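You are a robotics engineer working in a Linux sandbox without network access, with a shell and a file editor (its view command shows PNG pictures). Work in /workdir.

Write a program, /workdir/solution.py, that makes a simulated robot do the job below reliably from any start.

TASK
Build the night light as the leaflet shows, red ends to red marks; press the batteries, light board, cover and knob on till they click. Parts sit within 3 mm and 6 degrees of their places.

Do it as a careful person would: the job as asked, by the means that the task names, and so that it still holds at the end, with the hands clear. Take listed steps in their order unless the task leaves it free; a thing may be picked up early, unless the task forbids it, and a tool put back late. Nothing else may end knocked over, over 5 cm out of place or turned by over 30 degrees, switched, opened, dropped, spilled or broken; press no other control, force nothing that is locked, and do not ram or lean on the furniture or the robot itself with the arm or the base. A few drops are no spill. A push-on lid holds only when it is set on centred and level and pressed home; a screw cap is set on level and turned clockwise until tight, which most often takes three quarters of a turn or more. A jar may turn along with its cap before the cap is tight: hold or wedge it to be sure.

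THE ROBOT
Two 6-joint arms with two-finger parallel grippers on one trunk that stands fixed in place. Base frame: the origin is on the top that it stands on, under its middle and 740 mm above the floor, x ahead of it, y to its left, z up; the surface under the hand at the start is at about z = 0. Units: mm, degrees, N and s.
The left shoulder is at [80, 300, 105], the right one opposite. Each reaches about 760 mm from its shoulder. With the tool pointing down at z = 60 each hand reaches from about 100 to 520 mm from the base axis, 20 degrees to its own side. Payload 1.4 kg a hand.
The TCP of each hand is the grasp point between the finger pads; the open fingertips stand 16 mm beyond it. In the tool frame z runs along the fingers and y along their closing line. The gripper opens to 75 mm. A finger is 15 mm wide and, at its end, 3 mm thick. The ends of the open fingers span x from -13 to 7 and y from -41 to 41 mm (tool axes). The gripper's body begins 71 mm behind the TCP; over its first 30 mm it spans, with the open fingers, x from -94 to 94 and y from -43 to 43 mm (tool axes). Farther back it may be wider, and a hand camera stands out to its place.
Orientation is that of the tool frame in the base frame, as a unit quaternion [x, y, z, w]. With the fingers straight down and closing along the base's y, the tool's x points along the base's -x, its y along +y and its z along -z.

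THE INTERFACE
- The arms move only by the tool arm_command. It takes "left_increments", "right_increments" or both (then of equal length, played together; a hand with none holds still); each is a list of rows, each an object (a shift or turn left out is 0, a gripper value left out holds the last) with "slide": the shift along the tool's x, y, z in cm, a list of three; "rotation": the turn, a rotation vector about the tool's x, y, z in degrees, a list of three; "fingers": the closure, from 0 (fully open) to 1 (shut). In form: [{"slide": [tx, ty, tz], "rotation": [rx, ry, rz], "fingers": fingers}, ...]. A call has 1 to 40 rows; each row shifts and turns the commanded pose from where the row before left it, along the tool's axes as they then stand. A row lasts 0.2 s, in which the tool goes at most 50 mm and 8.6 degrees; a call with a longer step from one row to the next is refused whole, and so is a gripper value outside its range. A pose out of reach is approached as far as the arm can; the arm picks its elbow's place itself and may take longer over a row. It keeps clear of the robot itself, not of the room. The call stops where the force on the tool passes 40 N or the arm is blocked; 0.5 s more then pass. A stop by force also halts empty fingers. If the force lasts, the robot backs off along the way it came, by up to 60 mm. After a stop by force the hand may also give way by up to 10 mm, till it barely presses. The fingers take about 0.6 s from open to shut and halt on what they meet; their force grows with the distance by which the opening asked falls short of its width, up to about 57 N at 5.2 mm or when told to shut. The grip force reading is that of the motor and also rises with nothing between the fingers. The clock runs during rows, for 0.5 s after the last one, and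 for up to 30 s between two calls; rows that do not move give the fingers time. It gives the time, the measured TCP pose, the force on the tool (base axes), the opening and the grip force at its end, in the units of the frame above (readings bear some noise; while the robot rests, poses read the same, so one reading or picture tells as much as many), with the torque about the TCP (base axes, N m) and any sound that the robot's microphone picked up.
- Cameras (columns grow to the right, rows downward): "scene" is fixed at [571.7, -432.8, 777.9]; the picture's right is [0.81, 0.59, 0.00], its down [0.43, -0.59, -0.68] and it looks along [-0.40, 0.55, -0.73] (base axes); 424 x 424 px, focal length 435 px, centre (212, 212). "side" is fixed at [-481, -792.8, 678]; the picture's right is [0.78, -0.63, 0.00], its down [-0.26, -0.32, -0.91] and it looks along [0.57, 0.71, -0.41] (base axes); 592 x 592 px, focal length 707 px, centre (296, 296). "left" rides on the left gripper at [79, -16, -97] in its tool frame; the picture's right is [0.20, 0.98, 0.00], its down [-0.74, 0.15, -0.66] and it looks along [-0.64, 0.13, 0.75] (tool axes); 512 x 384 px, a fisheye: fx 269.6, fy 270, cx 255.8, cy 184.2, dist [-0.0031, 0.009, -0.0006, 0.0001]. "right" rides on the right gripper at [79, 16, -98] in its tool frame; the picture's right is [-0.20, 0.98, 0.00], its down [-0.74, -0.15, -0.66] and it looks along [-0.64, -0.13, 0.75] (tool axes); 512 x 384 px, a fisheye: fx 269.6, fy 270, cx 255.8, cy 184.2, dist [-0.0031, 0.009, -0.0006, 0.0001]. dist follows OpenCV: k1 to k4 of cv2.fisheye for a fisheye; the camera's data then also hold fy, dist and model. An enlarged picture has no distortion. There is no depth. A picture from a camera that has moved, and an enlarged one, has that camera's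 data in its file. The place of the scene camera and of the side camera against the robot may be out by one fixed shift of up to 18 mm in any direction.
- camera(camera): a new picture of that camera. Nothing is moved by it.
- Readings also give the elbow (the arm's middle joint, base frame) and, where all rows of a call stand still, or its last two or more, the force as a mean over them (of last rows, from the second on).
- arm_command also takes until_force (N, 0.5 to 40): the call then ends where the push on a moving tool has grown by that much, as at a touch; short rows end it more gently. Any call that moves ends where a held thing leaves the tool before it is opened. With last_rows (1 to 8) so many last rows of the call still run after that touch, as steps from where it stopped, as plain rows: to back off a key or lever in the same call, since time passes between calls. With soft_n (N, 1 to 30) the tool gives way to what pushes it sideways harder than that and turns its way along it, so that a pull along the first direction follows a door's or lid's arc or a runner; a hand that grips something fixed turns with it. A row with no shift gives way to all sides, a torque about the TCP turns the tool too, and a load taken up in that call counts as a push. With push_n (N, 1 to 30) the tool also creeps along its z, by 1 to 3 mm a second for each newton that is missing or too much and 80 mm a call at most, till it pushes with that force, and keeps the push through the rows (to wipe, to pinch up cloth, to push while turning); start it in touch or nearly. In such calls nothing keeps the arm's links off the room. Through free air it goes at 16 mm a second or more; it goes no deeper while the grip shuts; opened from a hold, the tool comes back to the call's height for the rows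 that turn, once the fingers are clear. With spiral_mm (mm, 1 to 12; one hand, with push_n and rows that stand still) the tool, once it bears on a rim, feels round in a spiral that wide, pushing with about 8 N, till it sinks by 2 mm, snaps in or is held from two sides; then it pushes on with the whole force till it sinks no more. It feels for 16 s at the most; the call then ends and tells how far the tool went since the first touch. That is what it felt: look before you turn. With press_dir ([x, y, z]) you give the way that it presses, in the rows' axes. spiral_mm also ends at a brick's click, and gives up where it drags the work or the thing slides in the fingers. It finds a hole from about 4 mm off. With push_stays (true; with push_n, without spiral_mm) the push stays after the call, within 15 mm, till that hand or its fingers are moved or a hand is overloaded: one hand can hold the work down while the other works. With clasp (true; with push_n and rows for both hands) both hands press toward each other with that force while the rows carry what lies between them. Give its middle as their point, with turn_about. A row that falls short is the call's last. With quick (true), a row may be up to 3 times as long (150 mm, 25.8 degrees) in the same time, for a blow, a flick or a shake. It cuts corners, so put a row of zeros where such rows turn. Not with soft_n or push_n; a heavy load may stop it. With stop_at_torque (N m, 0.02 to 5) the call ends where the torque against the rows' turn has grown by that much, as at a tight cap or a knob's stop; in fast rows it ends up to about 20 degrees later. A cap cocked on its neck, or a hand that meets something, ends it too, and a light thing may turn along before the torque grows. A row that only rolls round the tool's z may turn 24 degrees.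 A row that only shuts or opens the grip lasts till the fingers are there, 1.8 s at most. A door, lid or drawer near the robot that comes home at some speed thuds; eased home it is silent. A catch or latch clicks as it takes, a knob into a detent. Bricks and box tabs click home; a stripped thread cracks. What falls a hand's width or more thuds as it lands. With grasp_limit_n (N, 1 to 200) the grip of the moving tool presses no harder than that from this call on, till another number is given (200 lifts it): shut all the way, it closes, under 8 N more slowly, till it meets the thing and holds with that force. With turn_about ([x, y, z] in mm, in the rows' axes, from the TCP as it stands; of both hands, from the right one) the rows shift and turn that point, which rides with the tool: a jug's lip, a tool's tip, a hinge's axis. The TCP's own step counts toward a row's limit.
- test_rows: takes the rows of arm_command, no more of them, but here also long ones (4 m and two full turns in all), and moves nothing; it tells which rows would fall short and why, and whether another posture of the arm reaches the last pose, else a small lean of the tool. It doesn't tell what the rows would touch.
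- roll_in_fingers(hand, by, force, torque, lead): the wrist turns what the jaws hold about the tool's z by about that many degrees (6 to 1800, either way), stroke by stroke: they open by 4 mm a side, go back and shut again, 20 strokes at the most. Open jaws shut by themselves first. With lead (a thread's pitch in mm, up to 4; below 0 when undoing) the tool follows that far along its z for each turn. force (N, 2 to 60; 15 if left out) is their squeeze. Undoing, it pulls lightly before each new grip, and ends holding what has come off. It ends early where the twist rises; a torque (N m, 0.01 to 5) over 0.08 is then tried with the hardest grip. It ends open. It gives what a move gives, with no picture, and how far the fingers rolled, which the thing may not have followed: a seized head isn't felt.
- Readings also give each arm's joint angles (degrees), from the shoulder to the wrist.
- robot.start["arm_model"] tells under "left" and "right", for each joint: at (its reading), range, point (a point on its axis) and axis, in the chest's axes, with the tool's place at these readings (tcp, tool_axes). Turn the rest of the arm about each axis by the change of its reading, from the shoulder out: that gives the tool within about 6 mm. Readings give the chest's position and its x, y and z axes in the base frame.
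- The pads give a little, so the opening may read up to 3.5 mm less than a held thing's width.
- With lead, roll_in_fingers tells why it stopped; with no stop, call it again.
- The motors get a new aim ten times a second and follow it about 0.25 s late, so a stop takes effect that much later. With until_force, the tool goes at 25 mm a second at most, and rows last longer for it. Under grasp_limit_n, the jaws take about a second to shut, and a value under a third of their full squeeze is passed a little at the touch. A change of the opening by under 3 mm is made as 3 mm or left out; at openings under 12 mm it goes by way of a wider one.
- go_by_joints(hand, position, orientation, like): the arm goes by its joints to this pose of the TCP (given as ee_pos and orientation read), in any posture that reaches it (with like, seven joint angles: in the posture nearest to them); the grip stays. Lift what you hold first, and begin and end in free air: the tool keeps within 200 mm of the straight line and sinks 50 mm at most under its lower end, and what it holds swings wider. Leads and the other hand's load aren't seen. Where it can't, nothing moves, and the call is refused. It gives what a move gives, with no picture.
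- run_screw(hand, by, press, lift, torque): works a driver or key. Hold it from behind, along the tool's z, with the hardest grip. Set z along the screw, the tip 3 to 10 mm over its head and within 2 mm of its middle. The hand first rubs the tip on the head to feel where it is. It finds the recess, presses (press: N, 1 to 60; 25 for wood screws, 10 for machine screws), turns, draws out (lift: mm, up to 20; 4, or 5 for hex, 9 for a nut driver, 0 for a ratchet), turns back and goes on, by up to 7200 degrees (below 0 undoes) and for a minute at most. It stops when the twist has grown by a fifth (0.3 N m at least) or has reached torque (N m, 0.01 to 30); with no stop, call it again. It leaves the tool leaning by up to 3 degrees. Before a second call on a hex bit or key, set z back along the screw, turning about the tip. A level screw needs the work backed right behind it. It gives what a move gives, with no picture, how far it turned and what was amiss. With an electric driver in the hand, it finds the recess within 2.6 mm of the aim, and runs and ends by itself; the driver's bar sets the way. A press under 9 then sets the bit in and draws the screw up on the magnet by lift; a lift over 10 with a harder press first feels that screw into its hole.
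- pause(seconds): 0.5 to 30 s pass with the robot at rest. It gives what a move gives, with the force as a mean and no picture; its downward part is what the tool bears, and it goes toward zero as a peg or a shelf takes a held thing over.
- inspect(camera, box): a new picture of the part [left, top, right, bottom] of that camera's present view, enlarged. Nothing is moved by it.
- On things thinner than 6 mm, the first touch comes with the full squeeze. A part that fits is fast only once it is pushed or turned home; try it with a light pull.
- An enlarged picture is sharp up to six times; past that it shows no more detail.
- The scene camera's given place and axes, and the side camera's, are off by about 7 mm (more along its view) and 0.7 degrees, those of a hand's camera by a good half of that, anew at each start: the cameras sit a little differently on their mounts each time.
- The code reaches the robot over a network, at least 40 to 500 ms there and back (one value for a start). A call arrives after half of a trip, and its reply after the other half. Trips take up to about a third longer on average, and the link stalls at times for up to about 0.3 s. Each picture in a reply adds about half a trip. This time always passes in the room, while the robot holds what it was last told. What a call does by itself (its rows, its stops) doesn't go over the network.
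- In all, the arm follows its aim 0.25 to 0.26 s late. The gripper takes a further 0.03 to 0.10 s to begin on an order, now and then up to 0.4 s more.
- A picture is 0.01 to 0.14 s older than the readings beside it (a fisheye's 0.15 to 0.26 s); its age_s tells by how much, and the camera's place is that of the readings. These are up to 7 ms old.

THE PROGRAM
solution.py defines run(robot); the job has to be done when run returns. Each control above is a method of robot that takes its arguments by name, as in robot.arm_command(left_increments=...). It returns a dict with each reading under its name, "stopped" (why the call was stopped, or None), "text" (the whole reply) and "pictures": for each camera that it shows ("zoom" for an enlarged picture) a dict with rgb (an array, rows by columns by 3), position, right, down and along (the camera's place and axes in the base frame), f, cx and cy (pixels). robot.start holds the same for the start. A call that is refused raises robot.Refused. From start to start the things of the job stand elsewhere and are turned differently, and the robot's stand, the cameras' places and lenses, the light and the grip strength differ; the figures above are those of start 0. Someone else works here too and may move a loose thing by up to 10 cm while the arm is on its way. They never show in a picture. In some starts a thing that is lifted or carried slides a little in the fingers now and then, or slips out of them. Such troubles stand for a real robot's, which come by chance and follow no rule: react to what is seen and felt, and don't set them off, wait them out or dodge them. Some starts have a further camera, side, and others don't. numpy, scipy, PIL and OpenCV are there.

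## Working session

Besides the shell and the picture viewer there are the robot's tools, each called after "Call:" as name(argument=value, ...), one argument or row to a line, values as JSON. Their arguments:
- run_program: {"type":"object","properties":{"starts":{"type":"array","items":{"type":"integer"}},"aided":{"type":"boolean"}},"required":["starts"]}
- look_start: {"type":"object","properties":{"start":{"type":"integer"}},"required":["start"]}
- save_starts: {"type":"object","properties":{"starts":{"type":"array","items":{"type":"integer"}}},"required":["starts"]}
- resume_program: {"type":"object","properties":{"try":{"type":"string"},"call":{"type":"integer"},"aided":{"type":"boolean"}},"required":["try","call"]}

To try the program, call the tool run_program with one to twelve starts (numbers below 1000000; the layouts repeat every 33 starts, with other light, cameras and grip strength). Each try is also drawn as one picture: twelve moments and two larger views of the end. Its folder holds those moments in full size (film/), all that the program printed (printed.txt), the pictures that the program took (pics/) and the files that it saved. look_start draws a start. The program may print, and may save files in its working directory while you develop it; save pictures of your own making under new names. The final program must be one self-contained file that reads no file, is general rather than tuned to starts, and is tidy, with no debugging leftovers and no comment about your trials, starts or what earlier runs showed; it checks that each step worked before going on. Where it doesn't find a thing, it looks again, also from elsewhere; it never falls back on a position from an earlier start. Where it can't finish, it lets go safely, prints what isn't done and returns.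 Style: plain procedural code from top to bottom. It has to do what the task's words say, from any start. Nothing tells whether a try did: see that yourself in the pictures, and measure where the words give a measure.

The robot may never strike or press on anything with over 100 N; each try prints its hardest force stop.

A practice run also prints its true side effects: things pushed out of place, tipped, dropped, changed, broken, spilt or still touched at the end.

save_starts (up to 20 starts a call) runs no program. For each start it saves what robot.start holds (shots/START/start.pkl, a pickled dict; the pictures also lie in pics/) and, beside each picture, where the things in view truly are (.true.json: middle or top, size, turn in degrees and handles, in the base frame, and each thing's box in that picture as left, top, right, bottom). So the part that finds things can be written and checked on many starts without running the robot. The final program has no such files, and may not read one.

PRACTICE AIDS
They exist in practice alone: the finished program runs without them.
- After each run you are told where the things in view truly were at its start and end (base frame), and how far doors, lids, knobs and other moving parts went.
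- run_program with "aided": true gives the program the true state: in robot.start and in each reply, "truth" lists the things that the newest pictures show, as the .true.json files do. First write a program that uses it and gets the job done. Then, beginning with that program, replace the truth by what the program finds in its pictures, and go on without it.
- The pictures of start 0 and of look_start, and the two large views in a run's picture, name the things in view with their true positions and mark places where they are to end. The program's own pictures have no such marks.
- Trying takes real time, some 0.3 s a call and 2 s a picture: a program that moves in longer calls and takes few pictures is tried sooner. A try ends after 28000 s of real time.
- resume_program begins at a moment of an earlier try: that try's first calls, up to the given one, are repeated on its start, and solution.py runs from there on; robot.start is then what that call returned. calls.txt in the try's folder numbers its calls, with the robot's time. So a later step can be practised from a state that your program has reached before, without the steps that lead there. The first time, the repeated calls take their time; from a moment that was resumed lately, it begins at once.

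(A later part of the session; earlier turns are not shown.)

```bash
cd /workdir && cat lib/55_motion.py
```

```text
# ---------------------------------------------------------------- moving

FRICTION = 0.18
STIFFNESS = np.array([80, 80, 80, 10, 10, 10])


class Trouble(Exception):
    """The job cannot be finished."""


class Setback(Exception):
    """A step did not work; it is to be planned anew."""


def read_pose(reply, hand):
    return pose(Rotation.from_quat(reply[hand + "_orientation"]).as_matrix(), reply[hand + "_ee_pos"])


def take_readings(job, reply):
    for hand, arm in job["arms"].items():
        arm["read"] = read_pose(reply, hand)
        arm["q"] = solve_joints(arm["read"], hand)
        arm["opening"] = reply[hand + "_opening"]
        arm["force"] = np.array(reply.get(hand + "_mean force", reply[hand + "_force"]))
    heard = str(reply.get("heard"))
    job["clicks"] += ("snap" in heard or "click" in heard) - ("pop" in heard)


def send(job, hand, joints, opening=None, **options):
    """Command the arm through these joint angles. Gives why it stopped, or None."""
    arm = job["arms"][hand]
    poses = frames(np.vstack([arm["aim"], joints]), hand)[-1]
    rows = [{"slide": (step[:3] / 10).tolist(), "rotation": step[3:].tolist()} for step in gap(poses[:-1], poses[1:]).round(6)]
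    if opening is not None:
        rows[0]["fingers"] = float(np.clip(1 - opening / 75, 0, 1))
    for k in range(0, len(rows), 40):
        reply = job["robot"].arm_command(**{hand + "_increments": rows[k:k + 40]}, **options)
        take_readings(job, reply)
        arm["aim"] = arm["q"] if reply["stopped"] else joints[min(k + 40, len(rows)) - 1]
        SAY(job, '  STOPPED', reply["stopped"], arm["opening"], only=reply["stopped"])
        if arm["holds"] and arm["opening"] < 0.4 * arm["width"]:
            name, arm["holds"] = arm["holds"], None
            job["last seen"][name] = held_pose(job, hand)[:3, 3]
            forget(job, name)
            raise Setback("the " + name + " slipped out of the fingers")
        if reply["stopped"]:
            return reply["stopped"]
    return None


def learn_droop(arm, moved):
    """In free air a joint trails its aim by its droop, and by its friction in the way that it moved."""
    lag = arm["aim"] - arm["q"]
    droop = arm["droop"] + 0.6 * ramp(np.abs(moved), 0.1, 0.3) * (lag - FRICTION * np.sign(moved) - arm["droop"])
    arm["droop"] = np.clip(np.clip(droop, lag - 1.5 * FRICTION, lag + 1.5 * FRICTION), -2.5, 2.5)


def glide(job, hand, goal, stride=10.0, free=True, opening=None, bias=0.0, **options):
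    """Move the tool straight to a true pose, by at most stride mm a row. bias is added to the aims of the joints."""
    arm, start = job["arms"][hand], tool_pose(job, hand)
    step, before = gap(start, goal), arm["q"]
    count = int(max(length(step[:3]) / stride, length(step[3:]) / 3)) + 1
    path = true_joints(arm_errors(job, hand), start @ nudge(step * np.arange(1, count + 1)[:, None] / count), hand)
    path += arm["droop"] + bias + FRICTION * np.clip((path - before) / 0.25, -1, 1)
    lead = np.linspace(arm["aim"], path[0], 2 + int(np.abs(path[0] - arm["aim"]).max() / 3))[1:-1]
    stopped = send(job, hand, np.vstack([lead, path, path[-1], path[-1]]), opening, **options)
    if free and not stopped:
        learn_droop(arm, arm["q"] - before)
    return stopped


def settle(job, hand, goal, within=0.7, point=(0, 0, 0), tries=5):
    """Steer by the readings until a point of the tool is where it is at the true pose goal."""
    for _ in range(tries):
        miss = gap(tool_pose(job, hand) @ shift(*point), goal @ shift(*point))
        if length(miss[:3]) < within and length(miss[3:]) < 0.8:
            return True
        glide(job, hand, goal)
    SAY(job, '    unsettled', miss)
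    return False


def swing(job, hand, stops, stride=35.0, **options):
    """Move by the joints through these stops. Tells whether the arm got there."""
    arm, joints = job["arms"][hand], []
    q = arm["aim"]
    for stop in np.array(stops) + arm["droop"]:
        path = frames(np.linspace(q, stop, 41), hand)[-1]
        steps = gap(path[:-1], path[1:])
        count = int(1.5 * 40 * max(length(steps[:, :3]).max() / stride, length(steps[:, 3:]).max() / 8)) + 1
        ease = np.arange(1, count + 1) / count
        joints += list(q + (stop - q) * (ease ** 2 * (3 - 2 * ease))[:, None])
        moved, q = stop - q, stop
    if send(job, hand, np.array(joints + joints[-1:]), **options):
        return False
    if np.abs(arm["aim"] - arm["q"]).max() > 4:
        arm["aim"] = arm["q"]
        return False
    learn_droop(arm, moved / 5)
    return True


def arm_balls(job, hand, opening=None):
    """Balls that cover a hand and what it holds."""
    arm = job["arms"][hand]
    balls = hand_balls(hand, max(arm["opening"], opening or 0))
    return np.vstack([balls, load_balls(arm["holds"], arm["grip"])]) if arm["holds"] else balls


def travel(job, hand, goal, opening=None):
    """Go round whatever is in the way to the joint angles goal. Tells whether the arm got there."""
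    for _ in range(3):
        stops = route(job, hand, goal, arm_balls(job, hand, opening), surroundings(job, hand))
        if stops and swing(job, hand, stops, 25.0 if job["arms"][hand]["holds"] else 40.0, opening=opening):
            return True
    return False


def park(job, hand):
    return holds_out(job, hand) or length(job["arms"][hand]["q"] - PARKED[hand]) < 3 or travel(job, hand, PARKED[hand])


def set_fingers(job, hand, opening, **options):
    send(job, hand, [job["arms"][hand]["aim"]] * 3, opening, **options)


def yielding(job, hand, force, point):
    """By how many degrees the aims of the joints must lead them to press with this force at a point of the tool."""
    places = (frames(job["arms"][hand]["q"] + 0.01 * np.eye(7, 6, -1), hand)[-1] @ shift(*point))[:, :3, 3]
    levers = (places[1:] - places[0]) / np.radians(0.01) / 1000
    return np.degrees(levers @ force / STIFFNESS)
```

```bash
cd /workdir && cat lib/70_handling.py
```

```text
# ---------------------------------------------------------------- handling the parts

# How far over its seat a part first meets what it goes onto, and how far over it it rests until it is pressed.
RIM = {**{name: 13 for name in BATTERIES}, "board": 4, "cover": 17, "knob": 12, **{name: 13.5 for name in PANELS}}
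REST = {**{name: 5 for name in BATTERIES}, "board": 2, "cover": 1.5, "knob": 2, **{name: 0 for name in PANELS}}
ASIDES = ((0, 0), (0, 0), (0, 1.3), (0, -1.3), (1.5, 0.7), (-1.5, -0.7))


def ways_in(name):
    """The ways by which a part can come down: poses against its place, and the force with which it bears at each.

    Of a panel's tab one corner goes in first and is drawn to the slot's end, so that the other cannot miss."""
    if name not in PANELS:
        return [(shift(z=(RIM[name] + 2.5, REST[name] - 3)), None)]
    x, z, tilt, sideways, down = np.array([(-6, 21, 6, 0, 0), (-6, 11.5, 6, 0, 0), (0.5, 11, 6, 0, 0.1), (0.5, 11, 6, 0.8, 0.3),
                                           (0.5, 6.5, 2, 0.8, 0.4), (0, -1, 0, 0, 1.5)]).T
    ways = [(shift(way * x, 0, z) @ turn(Y, way * tilt), np.c_[way * sideways, 0 * x, -down]) for way in (1, -1)]
    return ways + [(shift(z=(16.5, 6.5, -1)), np.outer((0, 0.4, 1.5), -UP))]


def joints_for(job, hand, tool):
    return true_joints(arm_errors(job, hand), tool, hand)


def go(job, hand, tool, opening=None):
    """Travel to a true pose of the tool."""
    q = joints_for(job, hand, tool)
    if joint_room(q) < 0 or not (park(job, OTHER[hand]) and travel(job, hand, q, opening)):
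        raise Setback("the " + hand + " hand found no way")


def look_again(job, hand, name):
    """Look for a thing from elsewhere. If it is not there, it counts as lost."""
    anchor = anchor_of(job, name)[0]
    if not look_at(job, hand, anchor, 230, camera_pose(job, hand)[:3, 3]):
        lose(job, anchor)
        raise Setback("the " + anchor + " is not where it was")


def approach(job, hand, name, hover, opening=None):
    """Bring the hand to the pose that hover() gives, and look at the thing from there."""
    go(job, hand, hover(), opening)
    if not observe(job, hand, name):
        look_again(job, hand, name)
        go(job, hand, hover(), opening)
    miss = gap(tool_pose(job, hand), hover())
    if length(miss[:3]) > 12 or length(miss[3:]) > 8:
        raise Setback("the " + name + " has moved")
    if length(miss[:3]) > 4:
        glide(job, hand, hover())
        observe(job, hand, name)


def unsure(job, hand, name, tool):
    """Whether a thing's place against the hand is known too roughly to go near it."""
    _, slopes = predict(job, hand, name, job["state"], joints_for(job, hand, tool))
    return np.trace((slopes @ job["doubt"] @ slopes.T)[:3, :3]) > 6 ** 2


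def grasp(job, name, pick):
    """Bring the fingers round a part and shut them on it."""
    hand, grip, anchor = pick["hand"], pick["grip"], anchor_of(job, name)[0]
    arm, opening = job["arms"][hand], min(75, grip["width"] + PLAY["take"] + 2)

    def tool_at(out):
        return shift(*out * pick["out"] + pick["lift"] * UP) @ thing_pose(job, name) @ pick["turn"] @ grip["tool"]

    arm["tried"].append(tool_at(0))
    if name in PANELS and grip["width"] < 10:
        q, room = joints_for(job, hand, np.array([tool_at(0), tool_at(RISE[name])])), surroundings(job, hand, name, parked=True)
        opening += 12 * (clearance(job, hand, q, hand_balls(hand, opening + 18)[:48], room).min() > 0)
    if unsure(job, hand, anchor, tool_at(0)):
        park(job, OTHER[hand])
        look_again(job, hand, anchor)
    approach(job, hand, anchor, lambda: tool_at(RISE[name]), opening)
    if joint_room(joints_for(job, hand, tool_at(0))) < 0:
        raise Setback("the " + name + " is out of this hand's reach")
    glide(job, hand, tool_at(0), 6)
    settle(job, hand, tool_at(0), 1.2, tries=3)
    if length(gap(tool_pose(job, hand), tool_at(0))[:3]) < 4:
        set_fingers(job, hand, 0)
    SAY(job, 'closed', name, arm["opening"], gap(tool_pose(job, hand), tool_at(0)))
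    if not max(grip["width"] - 4, 2) < arm["opening"] < grip["width"] + 5:
        set_fingers(job, hand, opening)
        glide(job, hand, tool_at(RISE[name]), 6)
        lose(job, name)
        raise Setback("the fingers missed the " + name)
    arm.update(holds=name, width=grip["width"], meant=inv(grip["tool"]), fits=grip["fits"], attempts=3 * pick["direct"])
    arm["grip"] = between_pads(inv(tool_pose(job, hand)) @ thing_pose(job, name) @ pick["turn"], arm["meant"])


def take(job, name):
    """Grasp a part where it lies and lift it."""
    pick = best_pick(job, name, thing_pose(job, name), rate_place(job, name))
    SAY(job, '=====', name, pick["hand"], 'score %.0f' % pick["score"], pick["direct"], 'out', pick["grip"]["out"], 'pitch %.0f' % np.degrees(np.arccos(-pick["grip"]["tool"][:3, 2] @ pick["grip"]["out"])))
    KEEP(job, 'pick ' + name)
    if pick["score"] < UNFIT / 2:
        lose(job, name)
        raise Setback("no hand can take the " + name + " as it seems to lie")
    grasp(job, name, pick)
    forget(job, name)
    glide(job, pick["hand"], shift(z=RISE[name]) @ tool_pose(job, pick["hand"]), 6)
    observe_held(job, pick["hand"])


def release(job, hand, way=UP):
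    """Take the load off the part, open the fingers and draw them away."""
    arm = job["arms"][hand]
    glide(job, hand, tool_pose(job, hand), 2, free=False)
    away = shift(*np.outer(way, np.arange(0, RISE[arm["holds"]] + 11, 5.0))) @ tool_pose(job, hand)
    arm["holds"] = None
    set_fingers(job, hand, min(75, max(13, arm["width"] + 8)))
    glide(job, hand, away[max(np.flatnonzero(joint_room(joints_for(job, hand, away)) > 0), default=-3)], 8)


def lay_down(job, hand):
    """Lay the held part on the table, where it can be taken in a better way. It goes down by steps, to feel what may be there."""
    arm = job["arms"][hand]
    name, (T, like) = arm["holds"], choose_halt(job, hand)
    if T is None:
        raise Setback("there is no spot to lay down the " + name)
    SAY(job, 'halt', name, T[:3, 3])

    def tool_at(height):
        return shift(z=height) @ T @ like @ inv(arm["grip"])

    heights = np.arange(55, 0, -10)
    heights = heights[(heights < RISE[name]) | (joint_room(joints_for(job, hand, tool_at(heights))) > 1)]
    go(job, hand, tool_at(heights[0]))
    observe_held(job, hand)
    for height in heights:
        glide(job, hand, tool_at(height), 5, free=height == heights[0])
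        if height_over(job, hand, T) > height + like[2, 3] + 5:
            glide(job, hand, tool_at(heights[0]), 5, free=False)
            for other in job["anchors"].keys() & MARKS.keys():
                confirm(job, hand, other)
            raise Setback("something lies where the " + name + " was to go")
    glide(job, hand, tool_at(-3), 2, free=False)
    release(job, hand)
    expect(job, name, T, lying_doubt(name, 3, 4))
    observe(job, hand, name)


def hand_over(job, giver):
    """Pass the held panel to the other hand."""
    arm, taker = job["arms"][giver], OTHER[giver]
    name, (joints, pick) = arm["holds"], choose_meeting(job, giver)
    if joints is None or not (park(job, taker) and travel(job, giver, joints)):
        raise Setback("the hands found no place to meet")
    SAY(job, '===== handover', name, taker, 'score %.0f' % pick["score"], pick["direct"], 'out', pick["grip"]["out"])
    observe_held(job, giver)
    expect(job, name, held_pose(job, giver), spread(5, 2))
    try:
        grasp(job, name, pick)
        release(job, giver, -tool_pose(job, giver)[:3, 2])
    finally:
        keeper = giver if arm["holds"] else taker
        expect(job, name, held_pose(job, keeper), spread(5, 2))
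        park(job, OTHER[keeper])
        forget(job, name)
    observe_held(job, taker)


def press(job, hand):
    """Press the held part down harder and harder, till it clicks."""
    arm = job["arms"][hand]
    start, clicks = arm["aim"], job["clicks"]
    for force in range(6, 37, 5):
        aim = start + yielding(job, hand, np.array([0, 0, -force]), arm["grip"][:3, 3])
        if send(job, hand, np.vstack([np.linspace(arm["aim"], aim, 5)[1:]] + [aim] * 3)) or job["clicks"] > clicks:
            break
    SAY(job, '  pressed', force, job["clicks"] > clicks)
    send(job, hand, np.linspace(arm["aim"], start, 6)[1:])


def look_past_cover(job, hand, hover):
    """The cover hides the base below it, so look at the base from either side first."""
    room, balls = surroundings(job, hand, parked=True), arm_balls(job, hand)
    sides = joints_for(job, hand, shift(z=10) @ hover @ shift(y=(105, -105)))
    sides = sides[(joint_room(sides) > 2) & (clearance(job, hand, sides, balls, room) > 8)]
    park(job, OTHER[hand])
    if not any([travel(job, hand, q) and observe(job, hand, "base") for q in sides]):
        look_again(job, hand, "base")


def height_over(job, hand, seat):
    return (inv(seat) @ held_pose(job, hand))[2, 3]


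def poke(job, hand):
    """A battery that was pressed in vain is wedged, and would lift the base. Let go, and push it home with the fingertips."""
    arm, clicks = job["arms"][hand], job["clicks"]
    name, T = arm["holds"], held_pose(job, hand)
    release(job, hand)
    expect(job, name, T, lying_doubt(name, 2, 3, True))
    set_fingers(job, hand, 6)
    for _ in range(3):
        if not observe(job, hand, name):
            lose(job, name)
            raise Setback("the " + name + " has sprung out")
        touch = thing_pose(job, name) @ shift(z=11.5) @ inv(arm["meant"])
        glide(job, hand, shift(z=6) @ touch, 5)
        settle(job, hand, shift(z=6) @ touch)
        glide(job, hand, shift(z=-2) @ touch, 2, free=False)
        press(job, hand)
        glide(job, hand, shift(z=RISE[name]) @ touch, 5, free=False)
        if job["clicks"] > clicks:
            return
    raise Trouble("the " + name + " does not click home")


def push_on(job, hand, seat, steps):
    """Lower the held part to its seat and press it home. Tells whether it clicked; if not, it is lifted off again."""
    arm, clicks = job["arms"][hand], job["clicks"]
    name = arm["holds"]
    glide(job, hand, seat @ steps[-1] @ inv(arm["grip"]), 2, free=False)
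    SAY(job, 'down', name, gap(seat, held_pose(job, hand)), arm["force"])
    if height_over(job, hand, seat) < REST[name] + 3 and job["clicks"] <= clicks:
        press(job, hand)
        if job["clicks"] <= clicks and name in BATTERIES:
            poke(job, hand)
    if job["clicks"] <= clicks:
        low = tool_pose(job, hand)
        glide(job, hand, shift(z=max(RIM[name] + 4 - height_over(job, hand, seat), 4)) @ low, 3, free=False)
        if job["clicks"] > clicks:
            glide(job, hand, low, 2, free=False)
    return job["clicks"] > clicks


def slot_in(job, hand, seat, steps, forces):
    """Lower the held panel into its slot, rocking it where it catches. Tells whether it is in; if not, it is lifted off again."""
    arm = job["arms"][hand]
    name, tab = arm["holds"], arm["grip"][:3, 3]
    rocking = [yielding(job, hand, seat[:3, :3] @ (0, across, -1.2), tab) for across in np.repeat((0, 0.5, -0.5, 1, -1, 0), 2)]
    for step, force in zip(steps[1:], forces[1:]):
        goal = shift(z=min(height_over(job, hand, seat) - step[2, 3], 0)) @ seat @ step @ inv(arm["grip"])
        glide(job, hand, goal, 2, free=False, bias=yielding(job, hand, seat[:3, :3] @ force, tab))
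        SAY(job, 'down', name, gap(seat, held_pose(job, hand))[:3], arm["force"])
        if height_over(job, hand, seat) > step[2, 3] + 2.8:
            send(job, hand, arm["aim"] + rocking)
            SAY(job, ' rocked', name, gap(seat, held_pose(job, hand))[:3], arm["force"])
        if height_over(job, hand, seat) > step[2, 3] + 3.5:
            break
    if height_over(job, hand, seat) < 7:
        return True
    glide(job, hand, shift(z=max(RIM[name] + 6 - height_over(job, hand, seat), 5)) @ tool_pose(job, hand), 3, free=False)
    return False


def insert(job, hand, holder, place):
    """Bring the held part to a place on the holder. Tells whether it sits there; then the hand has let go of it."""
    arm = job["arms"][hand]
    name, (score, like) = arm["holds"], rate_held(job, hand, thing_pose(job, holder) @ place, "fit")
    if score < UNFIT / 2:
        return False

    def tool_at(offset):
        return thing_pose(job, holder) @ place @ offset @ like @ inv(arm["grip"])

    def merit(steps):
        q = joints_for(job, hand, tool_at(steps))
        free = clearance(job, hand, q, hand_balls(hand, arm["opening"])[30:], surroundings(job, hand))
        return min(joint_room(q).min(), free.min(), 8) + 2 * (len(steps) > 3) * (joint_room(q).min() > 0)

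    hover = shift(z=RISE[name])
    arm["tried"].append(tool_at(np.eye(4)))
    if unsure(job, hand, holder, tool_at(hover)):
        park(job, OTHER[hand])
        look_again(job, hand, holder)
    if name == "cover":
        look_past_cover(job, hand, tool_at(hover))
        go(job, hand, tool_at(hover))
    else:
        approach(job, hand, holder, lambda: tool_at(hover))
    ways, tried = ways_in(name), np.zeros(3)
    for aside in ASIDES:
        observe_held(job, hand)
        k = np.argmax([merit(steps) - 1.5 * count for (steps, _), count in zip(ways, tried)])
        steps, forces = shift(*aside) @ ways[k][0], ways[k][1]
        tried[k] += 1
        if joint_room(joints_for(job, hand, tool_at(steps))).min() < -1:
            break
        glide(job, hand, tool_at(steps[0]), 5)
        if name != "cover":
            observe(job, hand, holder)
        settle(job, hand, tool_at(steps[0]), 0.6, arm["grip"][:3, 3])
        SAY(job, 'try', name, holder, aside, k)
        seat = thing_pose(job, holder) @ place
        if slot_in(job, hand, seat, steps @ like, forces) if name in PANELS else push_on(job, hand, seat, steps @ like):
            if arm["holds"]:
                release(job, hand)
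            forget(job, name)
            job["fitted"][name] = holder, place @ like if name in PANELS else place
            loosen(job, holder, 0.5, 0.4)
            return True
        loosen(job, holder, 0.7, 0.5)
    glide(job, hand, shift(z=RISE[name] - RIM[name]) @ tool_pose(job, hand), 5)
    return False


def regrip(job, hand):
    """Get out of a grip that does not serve: by way of the table, the rack or the other hand."""
    arm = job["arms"][hand]
    name, arm["attempts"] = arm["holds"], 0
    if name not in PANELS:
        lay_down(job, hand)
        return
    if arm["fits"] and "rack" in job["anchors"]:
        pick = best_pick(job, name, thing_pose(job, "rack") @ RACKED[name][1], rate_place(job, name))
        if pick["direct"] and insert(job, hand, *RACKED[name]):
            return
    hand_over(job, hand)


def let_go(job, hand):
    """Put down what the hand holds: on a free spot or in the rack, else gently on whatever is right below."""
    arm = job["arms"][hand]
    name = arm["holds"]
    try:
        if name not in PANELS and PLACES[name][0] in thing_poses(job):
            lay_down(job, hand)
        elif name in PANELS and arm["fits"] and "rack" in job["anchors"]:
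            insert(job, hand, *RACKED[name])
    except Setback as setback:
        print("While putting down:", setback)
    if arm["holds"]:
        lowest = apply(held_pose(job, hand), MODELS[name]["points"])[:, 2].min()
        glide(job, hand, shift(z=-lowest) @ tool_pose(job, hand), 4, free=False, until_force=8)
        release(job, hand)


def join_lamp(job):
    """With the cover on, the lamp is known by the cover."""
    T, down = thing_pose(job, "cover"), inv(PLACES["cover"][1])
    inside_parts = {name: ("cover", down @ place) for name, (holder, place) in job["fitted"].items() if holder == "base"}
    del job["anchors"]["base"]
    job["fitted"].update(inside_parts, base=("cover", down))
    expect(job, "cover", T, spread((4, 4, 0.5), (0.3, 0.3, 2)))


def find_lost(job):
    """Search again for whatever has gone missing and is still needed."""
    held = [arm["holds"] for arm in job["arms"].values()]
    holders = [holder for holder, _ in (*job["fitted"].values(), *job["goals"].values())]
    needless = ["rest"] if "rack" in holders else ["rest", "rack"]
    for name in MODELS:
        if name not in (*job["anchors"], *job["fitted"], *held, *needless) and not search(job, [name], job["last seen"].get(name)):
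            raise Trouble("the " + name + " was not found")


def confirm(job, hand, name):
    """See that a part is at its place, if need be from elsewhere."""
    if not (observe(job, hand, name) or any(look_at(job, hand, name, 230, camera_pose(job, hand)[:3, 3]) for _ in range(3))):
        lose(job, name)
        raise Setback("the " + name + " is not seen at its place")


def fit_part(job, name):
    """Bring a part to its place, with a change of grip where one does not serve for both ends."""
    for arm in job["arms"].values():
        arm["tried"] = []
    for _ in range(24):
        try:
            find_lost(job)
            if at_place(job, name):
                return
            hand = next((hand for hand, arm in job["arms"].items() if arm["holds"]), None)
            if hand is None:
                take(job, name)
                continue
            job["arms"][hand]["attempts"] -= 1
            if job["arms"][hand]["attempts"] >= 0 and insert(job, hand, *job["goals"][name]):
                if name == "cover":
                    join_lamp(job)
                confirm(job, hand, name)
            else:
                regrip(job, hand)
        except (Setback, job["robot"].Refused) as setback:
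            print("Trying again:", setback)
            SAY(job, 'SETBACK', setback)
    raise Trouble("the " + name + " could not be fitted")


def panel_amiss(job):
    """Look over the finished lamp. Gives a panel that no longer sits right, or None."""
    hand = nearer_hand(thing_pose(job, "cover"))
    park(job, OTHER[hand])
    look_at(job, hand, "cover", 280)
    for name in PANELS:
        try:
            confirm(job, hand, name)
        except Setback as setback:
            print("Trying again:", setback)
            return name
    return None


def make_room(job, name):
    """Put the panels behind this one back into the rack, so that the fingers can get at it."""
    for other in list(PANELS)[:list(PANELS).index(name):-1]:
        job["goals"][other] = RACKED[other]
        fit_part(job, other)
        job["goals"][other] = PLACES[other]
```

```bash
cd /workdir && cat lib/60_grips.py lib/90_run.py
```

```text
# ---------------------------------------------------------------- choosing a grip

def grip_pose(x, y, tip, heading, pitch):
    """The tool in a part's frame: fingertips down to the height tip over (x, y), pitched about their closing line."""
    tool = turn(Z, heading) @ DOWN @ turn(Y, pitch)
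    lowest = apply(tool, [(-5, 0, 16), (6, 0, 16), (-17, 0, 2)])[:, 2].min()
    pad = apply(tool, (0, 0, 11))
    return shift(x - pad[0], y - pad[1], tip - lowest) @ tool


def grips_from(side, spots, pitches, steepest=35):
    """Grips on the side of a part that is up in the frame side: the tool's pose in the part's frame, the way out from there,
    the width, a cost, and whether the part can be fitted so."""
    return [{"tool": side @ grip_pose(x, y, tip, heading, pitch), "out": side[:3, 2], "width": width,
             "cost": cost + 0.4 * abs(pitch) + 0.01 * pitch ** 2, "fits": fits and abs(pitch) <= steepest}
            for x, y, tip, heading, width, cost, fits in spots for pitch in pitches]


def panel_grips(name):
    """A panel is fitted by its top. One that has fallen may be taken by a side or the foot, or, lying flat, by two edges."""
    tips = {"wave": ((0, 32), (30, 32)), "hill": ((35, 55),), "mountain": ((0, 78), (36, 76)),
            "sun": ((0, 105), (20, 96), (28, 96), (50, 66))}[name]
    spots = [(x, 0, tip, 0, 4.0, abs(x) * 0.3, True) for offset, tip in tips for x in sorted({offset, -offset})]
    grips, coarse = grips_from(np.eye(4), spots, np.arange(-75, 76, 5.0), 75), np.arange(-60, 61, 15.0)
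    for way in (-1, 1):
        spots = [(-way * z, 0, 40, 0, 4.0, -15, False) for z in (25, panel_top(name, 60) - 12)]
        grips += grips_from(turn(Y, 90 * way), spots, coarse)
    grips += grips_from(turn(Y, 180), [(x, 0, tip, 0, 4.0, 0, False) for x, tip in ((0, -20), (-48, -34), (48, -34))], coarse)
    spans = [(0, 3.5, 90, 60.0), (0, 7, 90, 60.0)]
    for x in {"wave": (0, -45, 45), "hill": (0, -38, 38), "mountain": (), "sun": (-51, 51)}[name]:
        foot, top = TAB * (abs(x) > 30), panel_top(name, x + np.arange(-5, 6)).max()
        spans.append((x, (foot + top) / 2, 0, top - foot))
    spots = [(x, z, tip, heading + flip, width, 30 + 5 * tip + 0.2 * abs(x), False)
             for x, z, heading, width in spans for flip in (0, 180) for tip in (-1, -2.5)]
    return grips + grips_from(turn(X, 90), spots, (-45, -30, -15, 0, 15, 30, 45))


def grips_of(name):
    if name in PANELS:
        return panel_grips(name)
    if name in BATTERIES:
        spots = [(x, 0, -5.3, heading, 14.2, abs(x) * 2, x == 0) for x in (0, -12, 12) for heading in (0, 180)]
        spots += [(0, 0, -5.3, heading, 50.0, 30, False) for heading in (90, -90)]
    elif name == "board":
        spots = [(x, 0, 6.5, heading, 36.0, abs(x), abs(x) < 15) for x in (0, -10, 10, -30, 30) for heading in (0, 180)]
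    elif name == "cover":
        spots = [(x, 19, 33.5, heading, 49.4, abs(x), abs(x) < 15) for x in (0, -12, 12, -25, 25) for heading in (0, 180)]
    else:
        spots = [(0, 0, 4.0, 0, 21.8, 0, True)]
    return grips_from(np.eye(4), spots, np.arange(-90 if name == "knob" else -60, 36, 5.0))


def stances_of(name, purpose):
    """How the hand may be turned about a part to "take", "fit" or "lay" it: the turns, what they add to its height, their costs.

    A turn either leaves the part as it looks, or leans it by what it will put up with."""
    spins = np.arange(0, 360, 15) if name == "knob" else (0, 180) if name in PANELS else (0,)
    if name in PANELS:
        leans, lift, cost = (0, -2.5, 2.5), 0.0, 8.0
    elif name in BATTERIES:
        leans, lift, cost = (0, -10, 10, -20, 20, -30, 30), 0.17 * (purpose == "take"), 1.0
    elif name == "knob":
        leans, lift, cost = (0, 20, 32, 44) if purpose == "lay" else (0,), 0.17, 0.5
    else:
        leans, lift, cost = (0, -6, 6, -12, 12) if purpose == "take" and name == "board" else (0,), 0.25, 4.0
    spins, leans = (v.ravel() for v in np.meshgrid(spins, leans))
    return turn(Z, spins) @ turn(Y if name == "knob" else X, leans), lift * np.abs(leans), cost * np.abs(leans)


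GRIPS = {name: grips_of(name) for name in PLACES}
RISE = {"first battery": 38, "second battery": 38, "board": 30, "cover": 55, "knob": 28, **{name: 20 for name in PANELS}}
PLAY = {"take": 12, "fit": 7, "lay": 8}
UNFIT = -2000.0
REGRIP = {name: -250.0 if name in PANELS else -70.0 for name in PLACES}


def rate_grips(job, hand, name, where, grips, purpose):
    """How well the hand gets to each grip on the part at the pose where, out of it, and straight up from there.

    Gives for each grip a score (UNFIT where it does not, very low where the fingertips brush something on their way in,
    lower where it was tried before), and the turn, the lift and the way out of its best stance."""
    turns, lifts, costs = stances_of(name, purpose)
    tools = shift(z=lifts) @ where @ turns @ np.array([grip["tool"] for grip in grips])[:, None]
    ups = outs = np.broadcast_to(UP, tools.shape[:2] + (3,))
    if name in PANELS and purpose == "take":
        outs = np.einsum("sij,gj->gsi", (where @ turns)[:, :3, :3], [grip["out"] for grip in grips])
    ways = RISE[name] * np.array([0 * ups, 0.5 * outs, outs, ups])
    q = true_joints(arm_errors(job, hand), shift(*np.moveaxis(ways, -1, 0)) @ tools, hand)
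    reach = joint_room(q).min(0)
    score = np.full(reach.shape, UNFIT)
    room = surroundings(job, hand, name, parked=True)
    widths = np.array([grip["width"] for grip in grips])[:, None]
    for width in np.unique(widths):
        fit = (widths == width) & (reach > 1.5)
        if fit.any():
            balls = hand_balls(hand, min(75, width + PLAY[purpose]))
            free, wide = (clearance(job, hand, q[:, fit], some, room).min(0) for some in (balls, balls[30:]))
            merit = 3 * np.minimum(wide, 12) + 4 * np.minimum(reach[fit], 8) + 5 * np.minimum(free, 1)
            brushes = (free > -4) & (wide > -0.5) & (purpose == "take")
            score[fit] = np.where(free > -0.5, merit, np.where(brushes, merit - 300 + 30 * free, UNFIT))
    for tried in job["arms"][hand]["tried"]:
        unlike = length(gap(tried, tools) / np.repeat((40, 25), 3))
        score -= 50 * np.exp(-unlike ** 2)
    best = (score - costs).argmax(1)
    return (score - costs).max(1), turns[best], lifts[best], outs[np.arange(len(grips)), best]


def rate_held(job, hand, where, purpose):
    """How well the hand brings the part that it holds to the pose where, and how the part is then turned."""
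    arm = job["arms"][hand]
    scores, turns, lifts, _ = rate_grips(job, hand, arm["holds"], where, [{"tool": inv(arm["grip"]), "width": arm["width"]}], purpose)
    return scores[0], shift(z=lifts[0]) @ turns[0]


def best_pick(job, name, where, fit_scores):
    """The best way to take a part from the pose where. fit_scores rates, for each hand that may, every grip at the part's place."""
    picks = []
    for hand, later in fit_scores.items():
        scores, turns, lifts, outs = rate_grips(job, hand, name, where, GRIPS[name], "take")
        scores += np.maximum(later, REGRIP[name]) - [grip["cost"] for grip in GRIPS[name]]
        k = scores.argmax()
        picks.append({"hand": hand, "grip": GRIPS[name][k], "turn": turns[k], "lift": lifts[k], "out": outs[k],
                      "score": scores[k], "direct": later[k] > REGRIP[name]})
    return max(picks, key=lambda pick: pick["score"])


def rate_place(job, name):
    fits = [grip["fits"] for grip in GRIPS[name]]
    return {hand: np.where(fits, rate_grips(job, hand, name, place_of(job, name), GRIPS[name], "fit")[0], UNFIT) for hand in SIDE}


def choose_halt(job, hand):
    """A free spot on the table where the hand can lay the part that it holds, to take it anew: its pose there, and the turn."""
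    name = job["arms"][hand]["holds"]
    random, fit_scores, room = job["random"], rate_place(job, name), surroundings(job, hand)
    spots = GROUND + random.uniform(-20, 20, GROUND.shape) * (1, 1, 0)
    free = np.minimum(outside(room, spots + (0, 0, 5)), length(spots[:, :2]) - 60) - length(BULK[name]["points"][:, :2]).max()
    fitter = max(SIDE, key=lambda h: fit_scores[h].max())
    weights = ramp(free, 0, 50) * (beyond_ground(room, spots) < 20) * (spots[:, 0] > 60)
    weights = weights * np.prod([ramp(FROM_FOOT[h], 120, 220) * ramp(FROM_FOOT[h], 540, 380) for h in (hand, fitter)], 0)
    best = UNFIT / 2, None, None
    for n, spot in enumerate(spots[random.choice(len(spots), 150, p=(weights + 1e-9) / (weights + 1e-9).sum())]):
        T = shift(*spot[:2], height_of(job, name)) @ turn(Z, random.uniform(-180, 180))
        score, like = rate_held(job, hand, T, "lay")
        if score > 0 and weights.max() > 0:
            score += best_pick(job, name, T, fit_scores)["score"] - 0.03 * length(spot - tool_pose(job, hand)[:3, 3])
            best = max(best, (score, T, like), key=lambda halt: halt[0])
        if best[0] > 200 - 2 * n:
            break
    return best[1:]


def choose_meeting(job, giver):
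    """Joint angles at which a hand can hold out its panel in mid-air, and how the other hand then takes it."""
    arm, random, taker = job["arms"][giver], job["random"], OTHER[giver]
    name, count = arm["holds"], 4000
    fit_scores = {taker: rate_place(job, name)[taker]}
    poses = shift(*random.uniform((150, -120, 160), (450, 120, 360), (count, 3)).T)
    poses[:, :3, :3] = Rotation.from_quat(random.normal(0, 1, (count, 4))).as_matrix()
    q = true_joints(arm_errors(job, giver), poses @ inv(arm["grip"]), giver)
    poses, q = poses[joint_room(q) > 8], q[joint_room(q) > 8]
    clear = clearance(job, giver, q, arm_balls(job, giver), surroundings(job, giver, parked=True)) > 40
    best = None, {"score": UNFIT / 2}
    for T, joints in zip(poses[clear][:40], q[clear]):
        meeting = {**job, "anchors": {**job["anchors"], name: T}, "arms": {**job["arms"], giver: {**arm, "q": joints}}}
        best = max(best, (joints, best_pick(meeting, name, T, fit_scores)), key=lambda plan: plan[1]["score"])
    return best


# ---------------------------------------------------------------- the job

def begin(robot):
    """All that the program knows and keeps up to date."""
    job = {"robot": robot, "random": np.random.default_rng(0), "clicks": 0, "last seen": {}, "anchors": {},
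           "fitted": dict(RACKED), "goals": dict(PLACES),
           "state": np.zeros(44 + 6 * len(MODELS)), "doubt": np.diag(np.r_[ARM_SPREAD, ARM_SPREAD, np.zeros(6 * len(MODELS))] ** 2),
           "arms": {hand: {"holds": None, "tried": [], "looked from": np.zeros(6)} for hand in SIDE}}
    take_readings(job, robot.start)
    for hand, arm in job["arms"].items():
        lens = prepare(robot.start["pictures"].get(hand) or robot.camera(camera=hand)["pictures"][hand])
        arm.update(aim=arm["q"], droop=np.zeros(6), lens=lens, tone=lens["tone"], mount=inv(arm["read"]) @ lens["camera"])
    job["known ground"] = np.array([T[:2, 3] for hand, arm in job["arms"].items()
                                    for T in (FOOT[hand], FOOT[hand] @ shift(-70, -30 * SIDE[hand]), arm["read"])])
    return job


def raise_hand(job, hand):
    """Up and back, where nothing on the table can be met."""
    arm = job["arms"][hand]
    q = arm["q"]
    outward = turn(Z, q[0]) @ turn(Y, -15) @ turn(Z, -q[0])
    lifted = shift(z=70) @ pose(outward[:3, :3] @ arm["read"][:3, :3], arm["read"][:3, 3])
    if glide(job, hand, lifted, 20.0) or not swing(job, hand, [np.r_[q[0], PARKED[hand][1:5], q[5]]]):
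        raise Trouble("the " + hand + " arm is blocked")


def run(robot):
    job = begin(robot)
    try:
        for hand in SIDE:
            raise_hand(job, hand)
            if not find_mount(job, hand) and park(job, hand):
                find_mount(job, hand)
        survey(job)
        KEEP(job, 'surveyed')
        for name in PLACES:
            fit_part(job, name)
        for _ in range(2):
            amiss = panel_amiss(job)
            if amiss is None:
                break
            make_room(job, amiss)
            for name in PANELS:
                fit_part(job, name)
    except (Trouble, robot.Refused) as trouble:
        print("Stopped:", trouble)
    for hand, arm in job["arms"].items():
        try:
            if arm["holds"]:
                let_go(job, hand)
            park(job, hand)
        except (Setback, robot.Refused) as setback:
            print("While clearing up:", setback)
    left = [name for name in PLACES if anchor_of(job, name)[0] != anchor_of(job, "base")[0]]
    print("Not fitted: " + ", ".join(left) if left else "The night light is built.")
```

```bash
cd /workdir && cat lib/57_looking.py lib/40_belief.py; cat calls.py
```

```text
# ---------------------------------------------------------------- looking with a hand's camera

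def zoom(job, hand, points, rim=10.0):
    """An enlarged picture that holds these points of the camera's frame, as far as they are in view."""
    lens = job["arms"][hand]["lens"]
    uv = project(lens, points)
    low, high = np.clip(uv.min(0) - rim, 0, lens["size"]), np.clip(uv.max(0) + rim, 0, lens["size"])
    side = np.clip(max(high - low), 56, 300)
    corner = np.clip((low + high - side) / 2, 0, lens["size"] - side)
    reply = job["robot"].inspect(camera=hand, box=[int(v) for v in (*corner, *(corner + side))])
    pic = prepare(reply["pictures"]["zoom"], job["arms"][hand]["tone"])
    pic["hand"] = model_of(hand_solids(job["arms"][hand]["opening"])), inv(job["arms"][hand]["mount"])
    return pic


def in_sight(job, hand, pic, but):
    """The shapes that the hand's camera may show, in its frame, save the named ones."""
    arm, back = job["arms"][hand], inv(camera_pose(job, hand))
    things = {name: back @ T for name, T in thing_poses(job).items()}
    if arm["holds"]:
        things[arm["holds"]] = inv(arm["mount"]) @ arm["grip"]
    scene = [pic["hand"]]
    for name, T in things.items():
        uv = project(pic, apply(T, BULK[name]["points"]))
        if name not in but and T[2, 3] > 0 and (uv.max(0) > 0).all() and (uv.min(0) < pic["size"]).all():
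            scene.append((MODELS[name], T))
    return scene


def pixel_doubt(pic, model, T, doubt):
    """By how many pixels the outline may be off."""
    corners = box(*zip(model["points"].min(0), model["points"].max(0)))
    moves = apply(T @ nudge(np.linalg.cholesky(doubt).T), corners)
    return float(np.median(length(length(project(pic, moves) - project(pic, apply(T, corners))).T)))


def fit_near(pic, model, T, doubt, others):
    """Fit a shape that is expected at T."""
    off = pixel_doubt(pic, model, T, doubt)
    wide = doubt * 4 + spread(0.5, 0.3)
    fits = [fit_pose(pic, model, T, wide, others, reaches=(14, 10, 8, 5, 4, 3) if off > 3 else (8, 6, 4, 3))]
    if off > 6 or fits[0]["share"] < 0.7:
        start = match_colours(pic, model, T, others, min(3 * off + 10, 150))[1]
        fits.append(fit_pose(pic, model, start, wide, others, T, (18, 14, 10, 8, 5, 4, 3, 3)))
    return max(fits, key=lambda fit: fit["share"] * fit["count"] ** 0.3)


def sighted(fit):
    return fit["share"] > 0.55 and fit["count"] >= 20


def shape_of(job, name):
    """What a thing is told by, and the names of all that this takes in. Panels throw shadows that look like the cover's slots."""
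    if name == "rack":
        return whole(job, name), [part for part in MODELS if anchor_of(job, part)[0] == name]
    shaded = name == "cover" and any(anchor_of(job, panel)[0] == name for panel in PANELS)
    return PLAIN_COVER if shaded else MODELS[name], [name]


def observe(job, hand, name):
    """Look at a thing where it is expected and take in what is seen. Tells whether it was there, or close by."""
    renew_left_over(job, hand)
    T, slopes = predict(job, hand, name, job["state"])
    doubt = slopes @ job["doubt"] @ slopes.T + play_of(job, name)
    model, parts = shape_of(job, name)
    pic = zoom(job, hand, apply(T, model["points"]), 8 + 2 * pixel_doubt(job["arms"][hand]["lens"], model, T, doubt))
    others = in_sight(job, hand, pic, parts)
    fit = fit_near(pic, model, T, doubt, others)
    seen = sighted(fit) and believe(job, hand, name, fit, 30)
    if sighted(fit) and not seen and name in job["anchors"]:
        SAY(job, '  MOVED?', name, fit["oddness"])
        loosen(job, name, 15, 10)
        seen = believe(job, hand, name, fit)
    TRACE(job, "observe" if seen else "UNSEEN", model, pic, T, fit, others, name)
    return seen


def between_pads(grip, meant):
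    """The pose nearest to grip that a thing taken at the pose meant can have: it can only slide and turn on the pads."""
    return PAD @ nudge(gap(PAD, grip @ inv(meant) @ PAD) * (1, 0, 1, 0, 1, 0)) @ inv(PAD) @ meant


def fit_held(pic, name, grip, mount, others, down):
    """The pose of a thing in the fingers: about as before, unless it is clearly seen to have slid on the pads, most likely down.

    A panel shows edge-on, so its plane is taken from the pads."""
    slopes = gap(grip, PAD @ nudge(0.01 * np.eye(6)) @ inv(PAD) @ grip).T / 0.01
    give, first = (0.15, 0.5) if name in PANELS else (0.8, 3.0)

    def fitted(start, mm, reach, lead):
        doubt = slopes @ spread((mm, give, mm), (1.3 * give, 0.65 * mm, 1.3 * give)) @ slopes.T
        fit = fit_pose(pic, MODELS[name], inv(mount) @ start, doubt, others, reaches=np.geomspace(reach, 3, 6))
        off_plane = abs(gap(PAD, mount @ fit["pose"] @ inv(grip) @ PAD)[Y]) / give
        return {**fit, "merit": lead + fit["share"] * (fit["count"] >= 15) - 0.045 * off_plane}

    fits = [fitted(grip, first, reach, 0.13) for reach in (4, 8, 13)]
    if max(fit["merit"] for fit in fits) < 0.95:
        fits += [fitted(PAD @ shift(*down * mm) @ turn(Y, a) @ inv(PAD) @ grip, 3.0, 13, 0) for mm in (-4, 3, 9) for a in (-5, 0, 5)]
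    return max(fits, key=lambda fit: fit["merit"])


def observe_held(job, hand):
    """See how a thing sits in the fingers."""
    arm = job["arms"][hand]
    name, grip = arm["holds"], between_pads(arm["grip"], arm["meant"])
    pic = zoom(job, hand, apply(inv(arm["mount"]) @ grip, MODELS[name]["points"]), 16)
    others = in_sight(job, hand, pic, [name])
    fit = fit_held(pic, name, grip, arm["mount"], others, -tool_pose(job, hand)[Z, :3] * (1, 0, 1))
    TRACE(job, "held", MODELS[name], pic, inv(arm["mount"]) @ grip, fit, others, name)
    if fit["merit"] > 0.58:
        seen = arm["mount"] @ fit["pose"]
        arm["grip"] = between_pads(seen, arm["meant"]) if name in PANELS else seen


def find_mount(job, hand):
    """Find where the camera truly sits on the hand from the outline of the fingers at three openings."""
    arm = job["arms"][hand]
    T, doubt = inv(arm["mount"]), spread(4.5, 0.4)
    for opening in (45, 15, 75):
        set_fingers(job, hand, opening)
        pic = zoom(job, hand, apply(T, box((-20, 6), (-opening / 2 - 12, opening / 2 + 12), (-35, 16))), 18)
        model, _ = pic["hand"]
        body = [(model_of([(box((-94, 20), (-80, 80), (-92, -50)), "dark")]), T)]
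        fit = fit_pose(pic, model, T, doubt, body, reaches=(40, 30, 20, 14, 8, 5, 4, 3))
        TRACE(job, "mount", model, pic, T, fit, body, "hand")
        if fit["share"] > 0.7:
            T, doubt = fit["pose"], fit["doubt"] + spread(0.1, 0.02)
    arm["mount"] = inv(T)
    return doubt[0, 0] < 1


def view_quality(job, hand, q, points, distance):
    """From 0 to 1: how well the hand's camera shows each point from each of the joint angles q."""
    arm = job["arms"][hand]
    camera = true_frames(arm_errors(job, hand), q, hand)[-1] @ arm["mount"]
    local = apply(inv(camera), points)
    uv, far = project(arm["lens"], local), length(local)
    framed = ramp(uv[..., 1], 8, 30) * ramp(uv[..., 1], 165, 140) * ramp(np.abs(uv[..., 0] - 256), 235, 190)
    if arm["holds"]:
        grid = np.stack(np.meshgrid(*(np.arange(0, n, 8) for n in arm["lens"]["size"])), -1)
        met = cast_rays(BULK[arm["holds"]], inv(arm["mount"]) @ arm["grip"], rays(arm["lens"], grid).reshape(-1, 3))[1]
        framed *= sample((met < 0).reshape(grid.shape[:2]).astype(np.float32), uv / 8)
    steep = ramp((camera[:, 2, 3:] - points[:, 2]) / far, 0.35, 0.7)
    return framed * steep / (1 + ((far - distance) / distance) ** 2 * np.where(far > distance, 2.0, 4.0))


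def choose_view(job, hand, points, weights, distance, unlike=None):
    """Go where the hand's camera shows most of the weighted points. Gives how well it shows each, or None."""
    arm, random = job["arms"][hand], job["random"]
    count = 5000
    targets = points[random.choice(len(points), count, p=weights / weights.sum())]
    aims = turn(Z, random.uniform(-180, 180, count)) @ turn(X, random.uniform(0, 55, count)) @ turn(Z, random.uniform(-180, 180, count))
    cameras = shift(*targets.T) @ aims @ DOWN @ shift(z=-distance * random.uniform(0.7, 1.8, count)) @ turn(X, -21)
    q = np.vstack([true_joints(arm_errors(job, hand), cameras @ inv(arm["mount"]), hand),
                   random.uniform((-110, -55, 40, 20, -35, -100), (110, 45, 140, 84, 35, 100), (count, 6))])
    q = q[joint_room(q) > 4]
    score = view_quality(job, hand, q, targets[:150], distance).mean(1) / (1 + length((q - arm["q"]) * JOINT_TRAVEL) / 1500)
    if unlike is not None:
        eyes = (frames(q, hand)[-1] @ arm["mount"])[:, :3, 3]
        score *= ramp(length(eyes - unlike), 40, 140)
    room, balls = surroundings(job, hand), arm_balls(job, hand)
    order, tries = np.argsort(-score)[:min(1500, np.count_nonzero(score))], 0
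    for some in np.split(order, range(100, len(order), 100)):
        for k in some[clearance(job, hand, q[some], balls, room) > 25][:2]:
            if travel(job, hand, q[k]):
                return view_quality(job, hand, q[k][None], points, distance)[0]
            tries += 1
        if tries > 4:
            break
    return None


# ---------------------------------------------------------------- what is known: one Kalman filter for arms and things

ARM_PART = {hand: np.arange(22) + 22 * n for n, hand in enumerate(SIDE)}
THING_PART = {name: np.arange(6) + 44 + 6 * n for n, name in enumerate(MODELS)}


def arm_errors(job, hand):
    return job["state"][ARM_PART[hand]]


def tool_pose(job, hand):
    return true_frames(arm_errors(job, hand), job["arms"][hand]["q"], hand)[-1]


def camera_pose(job, hand):
    return tool_pose(job, hand) @ job["arms"][hand]["mount"]


def held_pose(job, hand):
    return tool_pose(job, hand) @ job["arms"][hand]["grip"]


def anchor_of(job, name):
    """The thing with a pose of its own that this one is or sits on, and its place there."""
    return job["fitted"].get(name, (name, np.eye(4)))


def thing_pose(job, name):
    anchor, place = anchor_of(job, name)
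    return job["anchors"][anchor] @ nudge(job["state"][THING_PART[anchor]]) @ place


def thing_poses(job):
    """Poses of all the things that are known and in no hand."""
    carried = [name for name, (holder, _) in job["fitted"].items() if holder in job["anchors"]]
    return {name: thing_pose(job, name) for name in (*job["anchors"], *carried)}


def expect(job, name, T, doubt):
    """Forget what was known of a thing, and take it to be about at T."""
    part = THING_PART[name]
    job["fitted"].pop(name, None)
    job["anchors"][name], job["state"][part] = T, 0
    job["doubt"][part], job["doubt"][:, part] = 0, 0
    job["doubt"][np.ix_(part, part)] = doubt


def forget(job, name):
    job["anchors"].pop(name, None)
    job["fitted"].pop(name, None)


def lose(job, name):
    """A thing is not where it was expected; it is to be sought from there."""
    job["last seen"][name] = thing_pose(job, name)[:3, 3]
    forget(job, name)


def whole(job, name):
    """The shape of a thing with all that sits on it."""
    parts = [(name, np.eye(4))] + [(part, place) for part, (holder, place) in job["fitted"].items() if holder == name]
    return model_of([(apply(place, points), colour) for part, place in parts for points, colour in SOLIDS[part]])


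def place_of(job, name):
    holder, place = job["goals"][name]
    return thing_pose(job, holder) @ place


def at_place(job, name):
    return anchor_of(job, name)[0] == anchor_of(job, job["goals"][name][0])[0]


def loosen(job, name, mm, degrees):
    """Allow for a thing having slid on the table."""
    anchor = anchor_of(job, name)[0]
    part, axes = THING_PART[anchor], np.kron(np.eye(2), thing_pose(job, anchor)[:3, :3])
    job["doubt"][np.ix_(part, part)] += axes.T @ spread((mm, mm, 0), (0, 0, 0 if name == "knob" else degrees)) @ axes


def holds_out(job, hand):
    """Whether both hands are at work on a part that this one holds."""
    return job["arms"][hand]["holds"] in job["anchors"]


def predict(job, hand, name, state, q=None):
    """A thing's pose in the frame of a hand's camera, and how that depends on the state."""
    (anchor, place), arm = anchor_of(job, name), job["arms"][hand]
    part = np.r_[ARM_PART[hand], THING_PART[anchor]]
    states = state[part] + 0.01 * np.eye(29, 28, -1)
    cameras = true_frames(states[:, :22], np.tile(arm["q"] if q is None else q, (29, 1)), hand)[-1] @ arm["mount"]
    T = inv(cameras) @ job["anchors"][anchor] @ nudge(states[:, 22:]) @ place
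    slopes = np.zeros((6, len(state)))
    slopes[:, part] = gap(T[0], T[1:]).T / 0.01
    return T[0], slopes


def play_of(job, name):
    """Covariance of a part's pose against the thing that it sits on."""
    if name not in job["fitted"]:
        return spread(0, 0)
    return spread((1, 0.5, 0.5), (2, 0.5, 0.7)) if name in PANELS else spread(0.6, 1)


def renew_left_over(job, hand):
    """The unexplained part of an arm's error holds only near where it was last seen."""
    arm, part = job["arms"][hand], ARM_PART[hand][LEFT_OVER]
    keep = 0.8 * np.exp(-length((arm["q"] - arm["looked from"]) * JOINT_TRAVEL) / 200)
    arm["looked from"] = arm["q"]
    job["state"][part] *= keep
    job["doubt"][part] *= keep
    job["doubt"][:, part] *= keep
    job["doubt"][part, part] += (1 - keep ** 2) * ARM_SPREAD[LEFT_OVER] ** 2


def believe(job, hand, name, fit, limit=80):
    """Take in a thing's fitted pose, unless it is too unlike what was expected."""
    state, doubt = job["state"], job["doubt"]
    size, eye = np.ptp(MODELS[name]["points"], axis=0).max(), inv(fit["pose"])[:3, 3]
    depth = np.r_[eye, 0, 0, 0] * (0.3 + length(eye) / 500) / size
    noise = fit["noise"] + np.outer(depth, depth) + spread(0.15 + length(eye) / 2000, 0.05 + (10 + length(eye) / 10) / size)
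    noise += play_of(job, name)
    for _ in range(3):
        T, slopes = predict(job, hand, name, state)
        surprise = gap(T, fit["pose"]) + fit["step"] + slopes @ (state - job["state"])
        weight = inv(slopes @ doubt @ slopes.T + noise)
        oddness = surprise @ weight @ surprise
        if oddness > 16:
            weight = inv(slopes @ doubt @ slopes.T + noise * oddness / 16)
        gain = doubt @ slopes.T @ weight
        state = job["state"] + gain @ surprise
    fit["oddness"] = oddness
    if oddness > limit:
        return False
    doubt = doubt - gain @ slopes @ doubt
    job["state"], job["doubt"] = state, (doubt + doubt.T) / 2
    return True


import pickle,sys,numpy as np
np.set_printoptions(precision=1, suppress=True, linewidth=200)
d=pickle.load(open('runs/%s/log.pkl'%sys.argv[1],'rb'))
h=sys.argv[2]
for i in range(int(sys.argv[3]),int(sys.argv[4])+1):
    n,kw,r,t=d['log'][i]
    if h+'_ee_pos' in r and n=='arm_command':
        print(i,'%.1f'%r['time_s'],np.array(r[h+'_ee_pos']),'F',np.array(r.get(h+'_mean force',r[h+'_force'])),'op',r[h+'_opening'],r[h+'_gripper_force'],r.get('heard'),r['stopped'])
    else: print(i,n)
```

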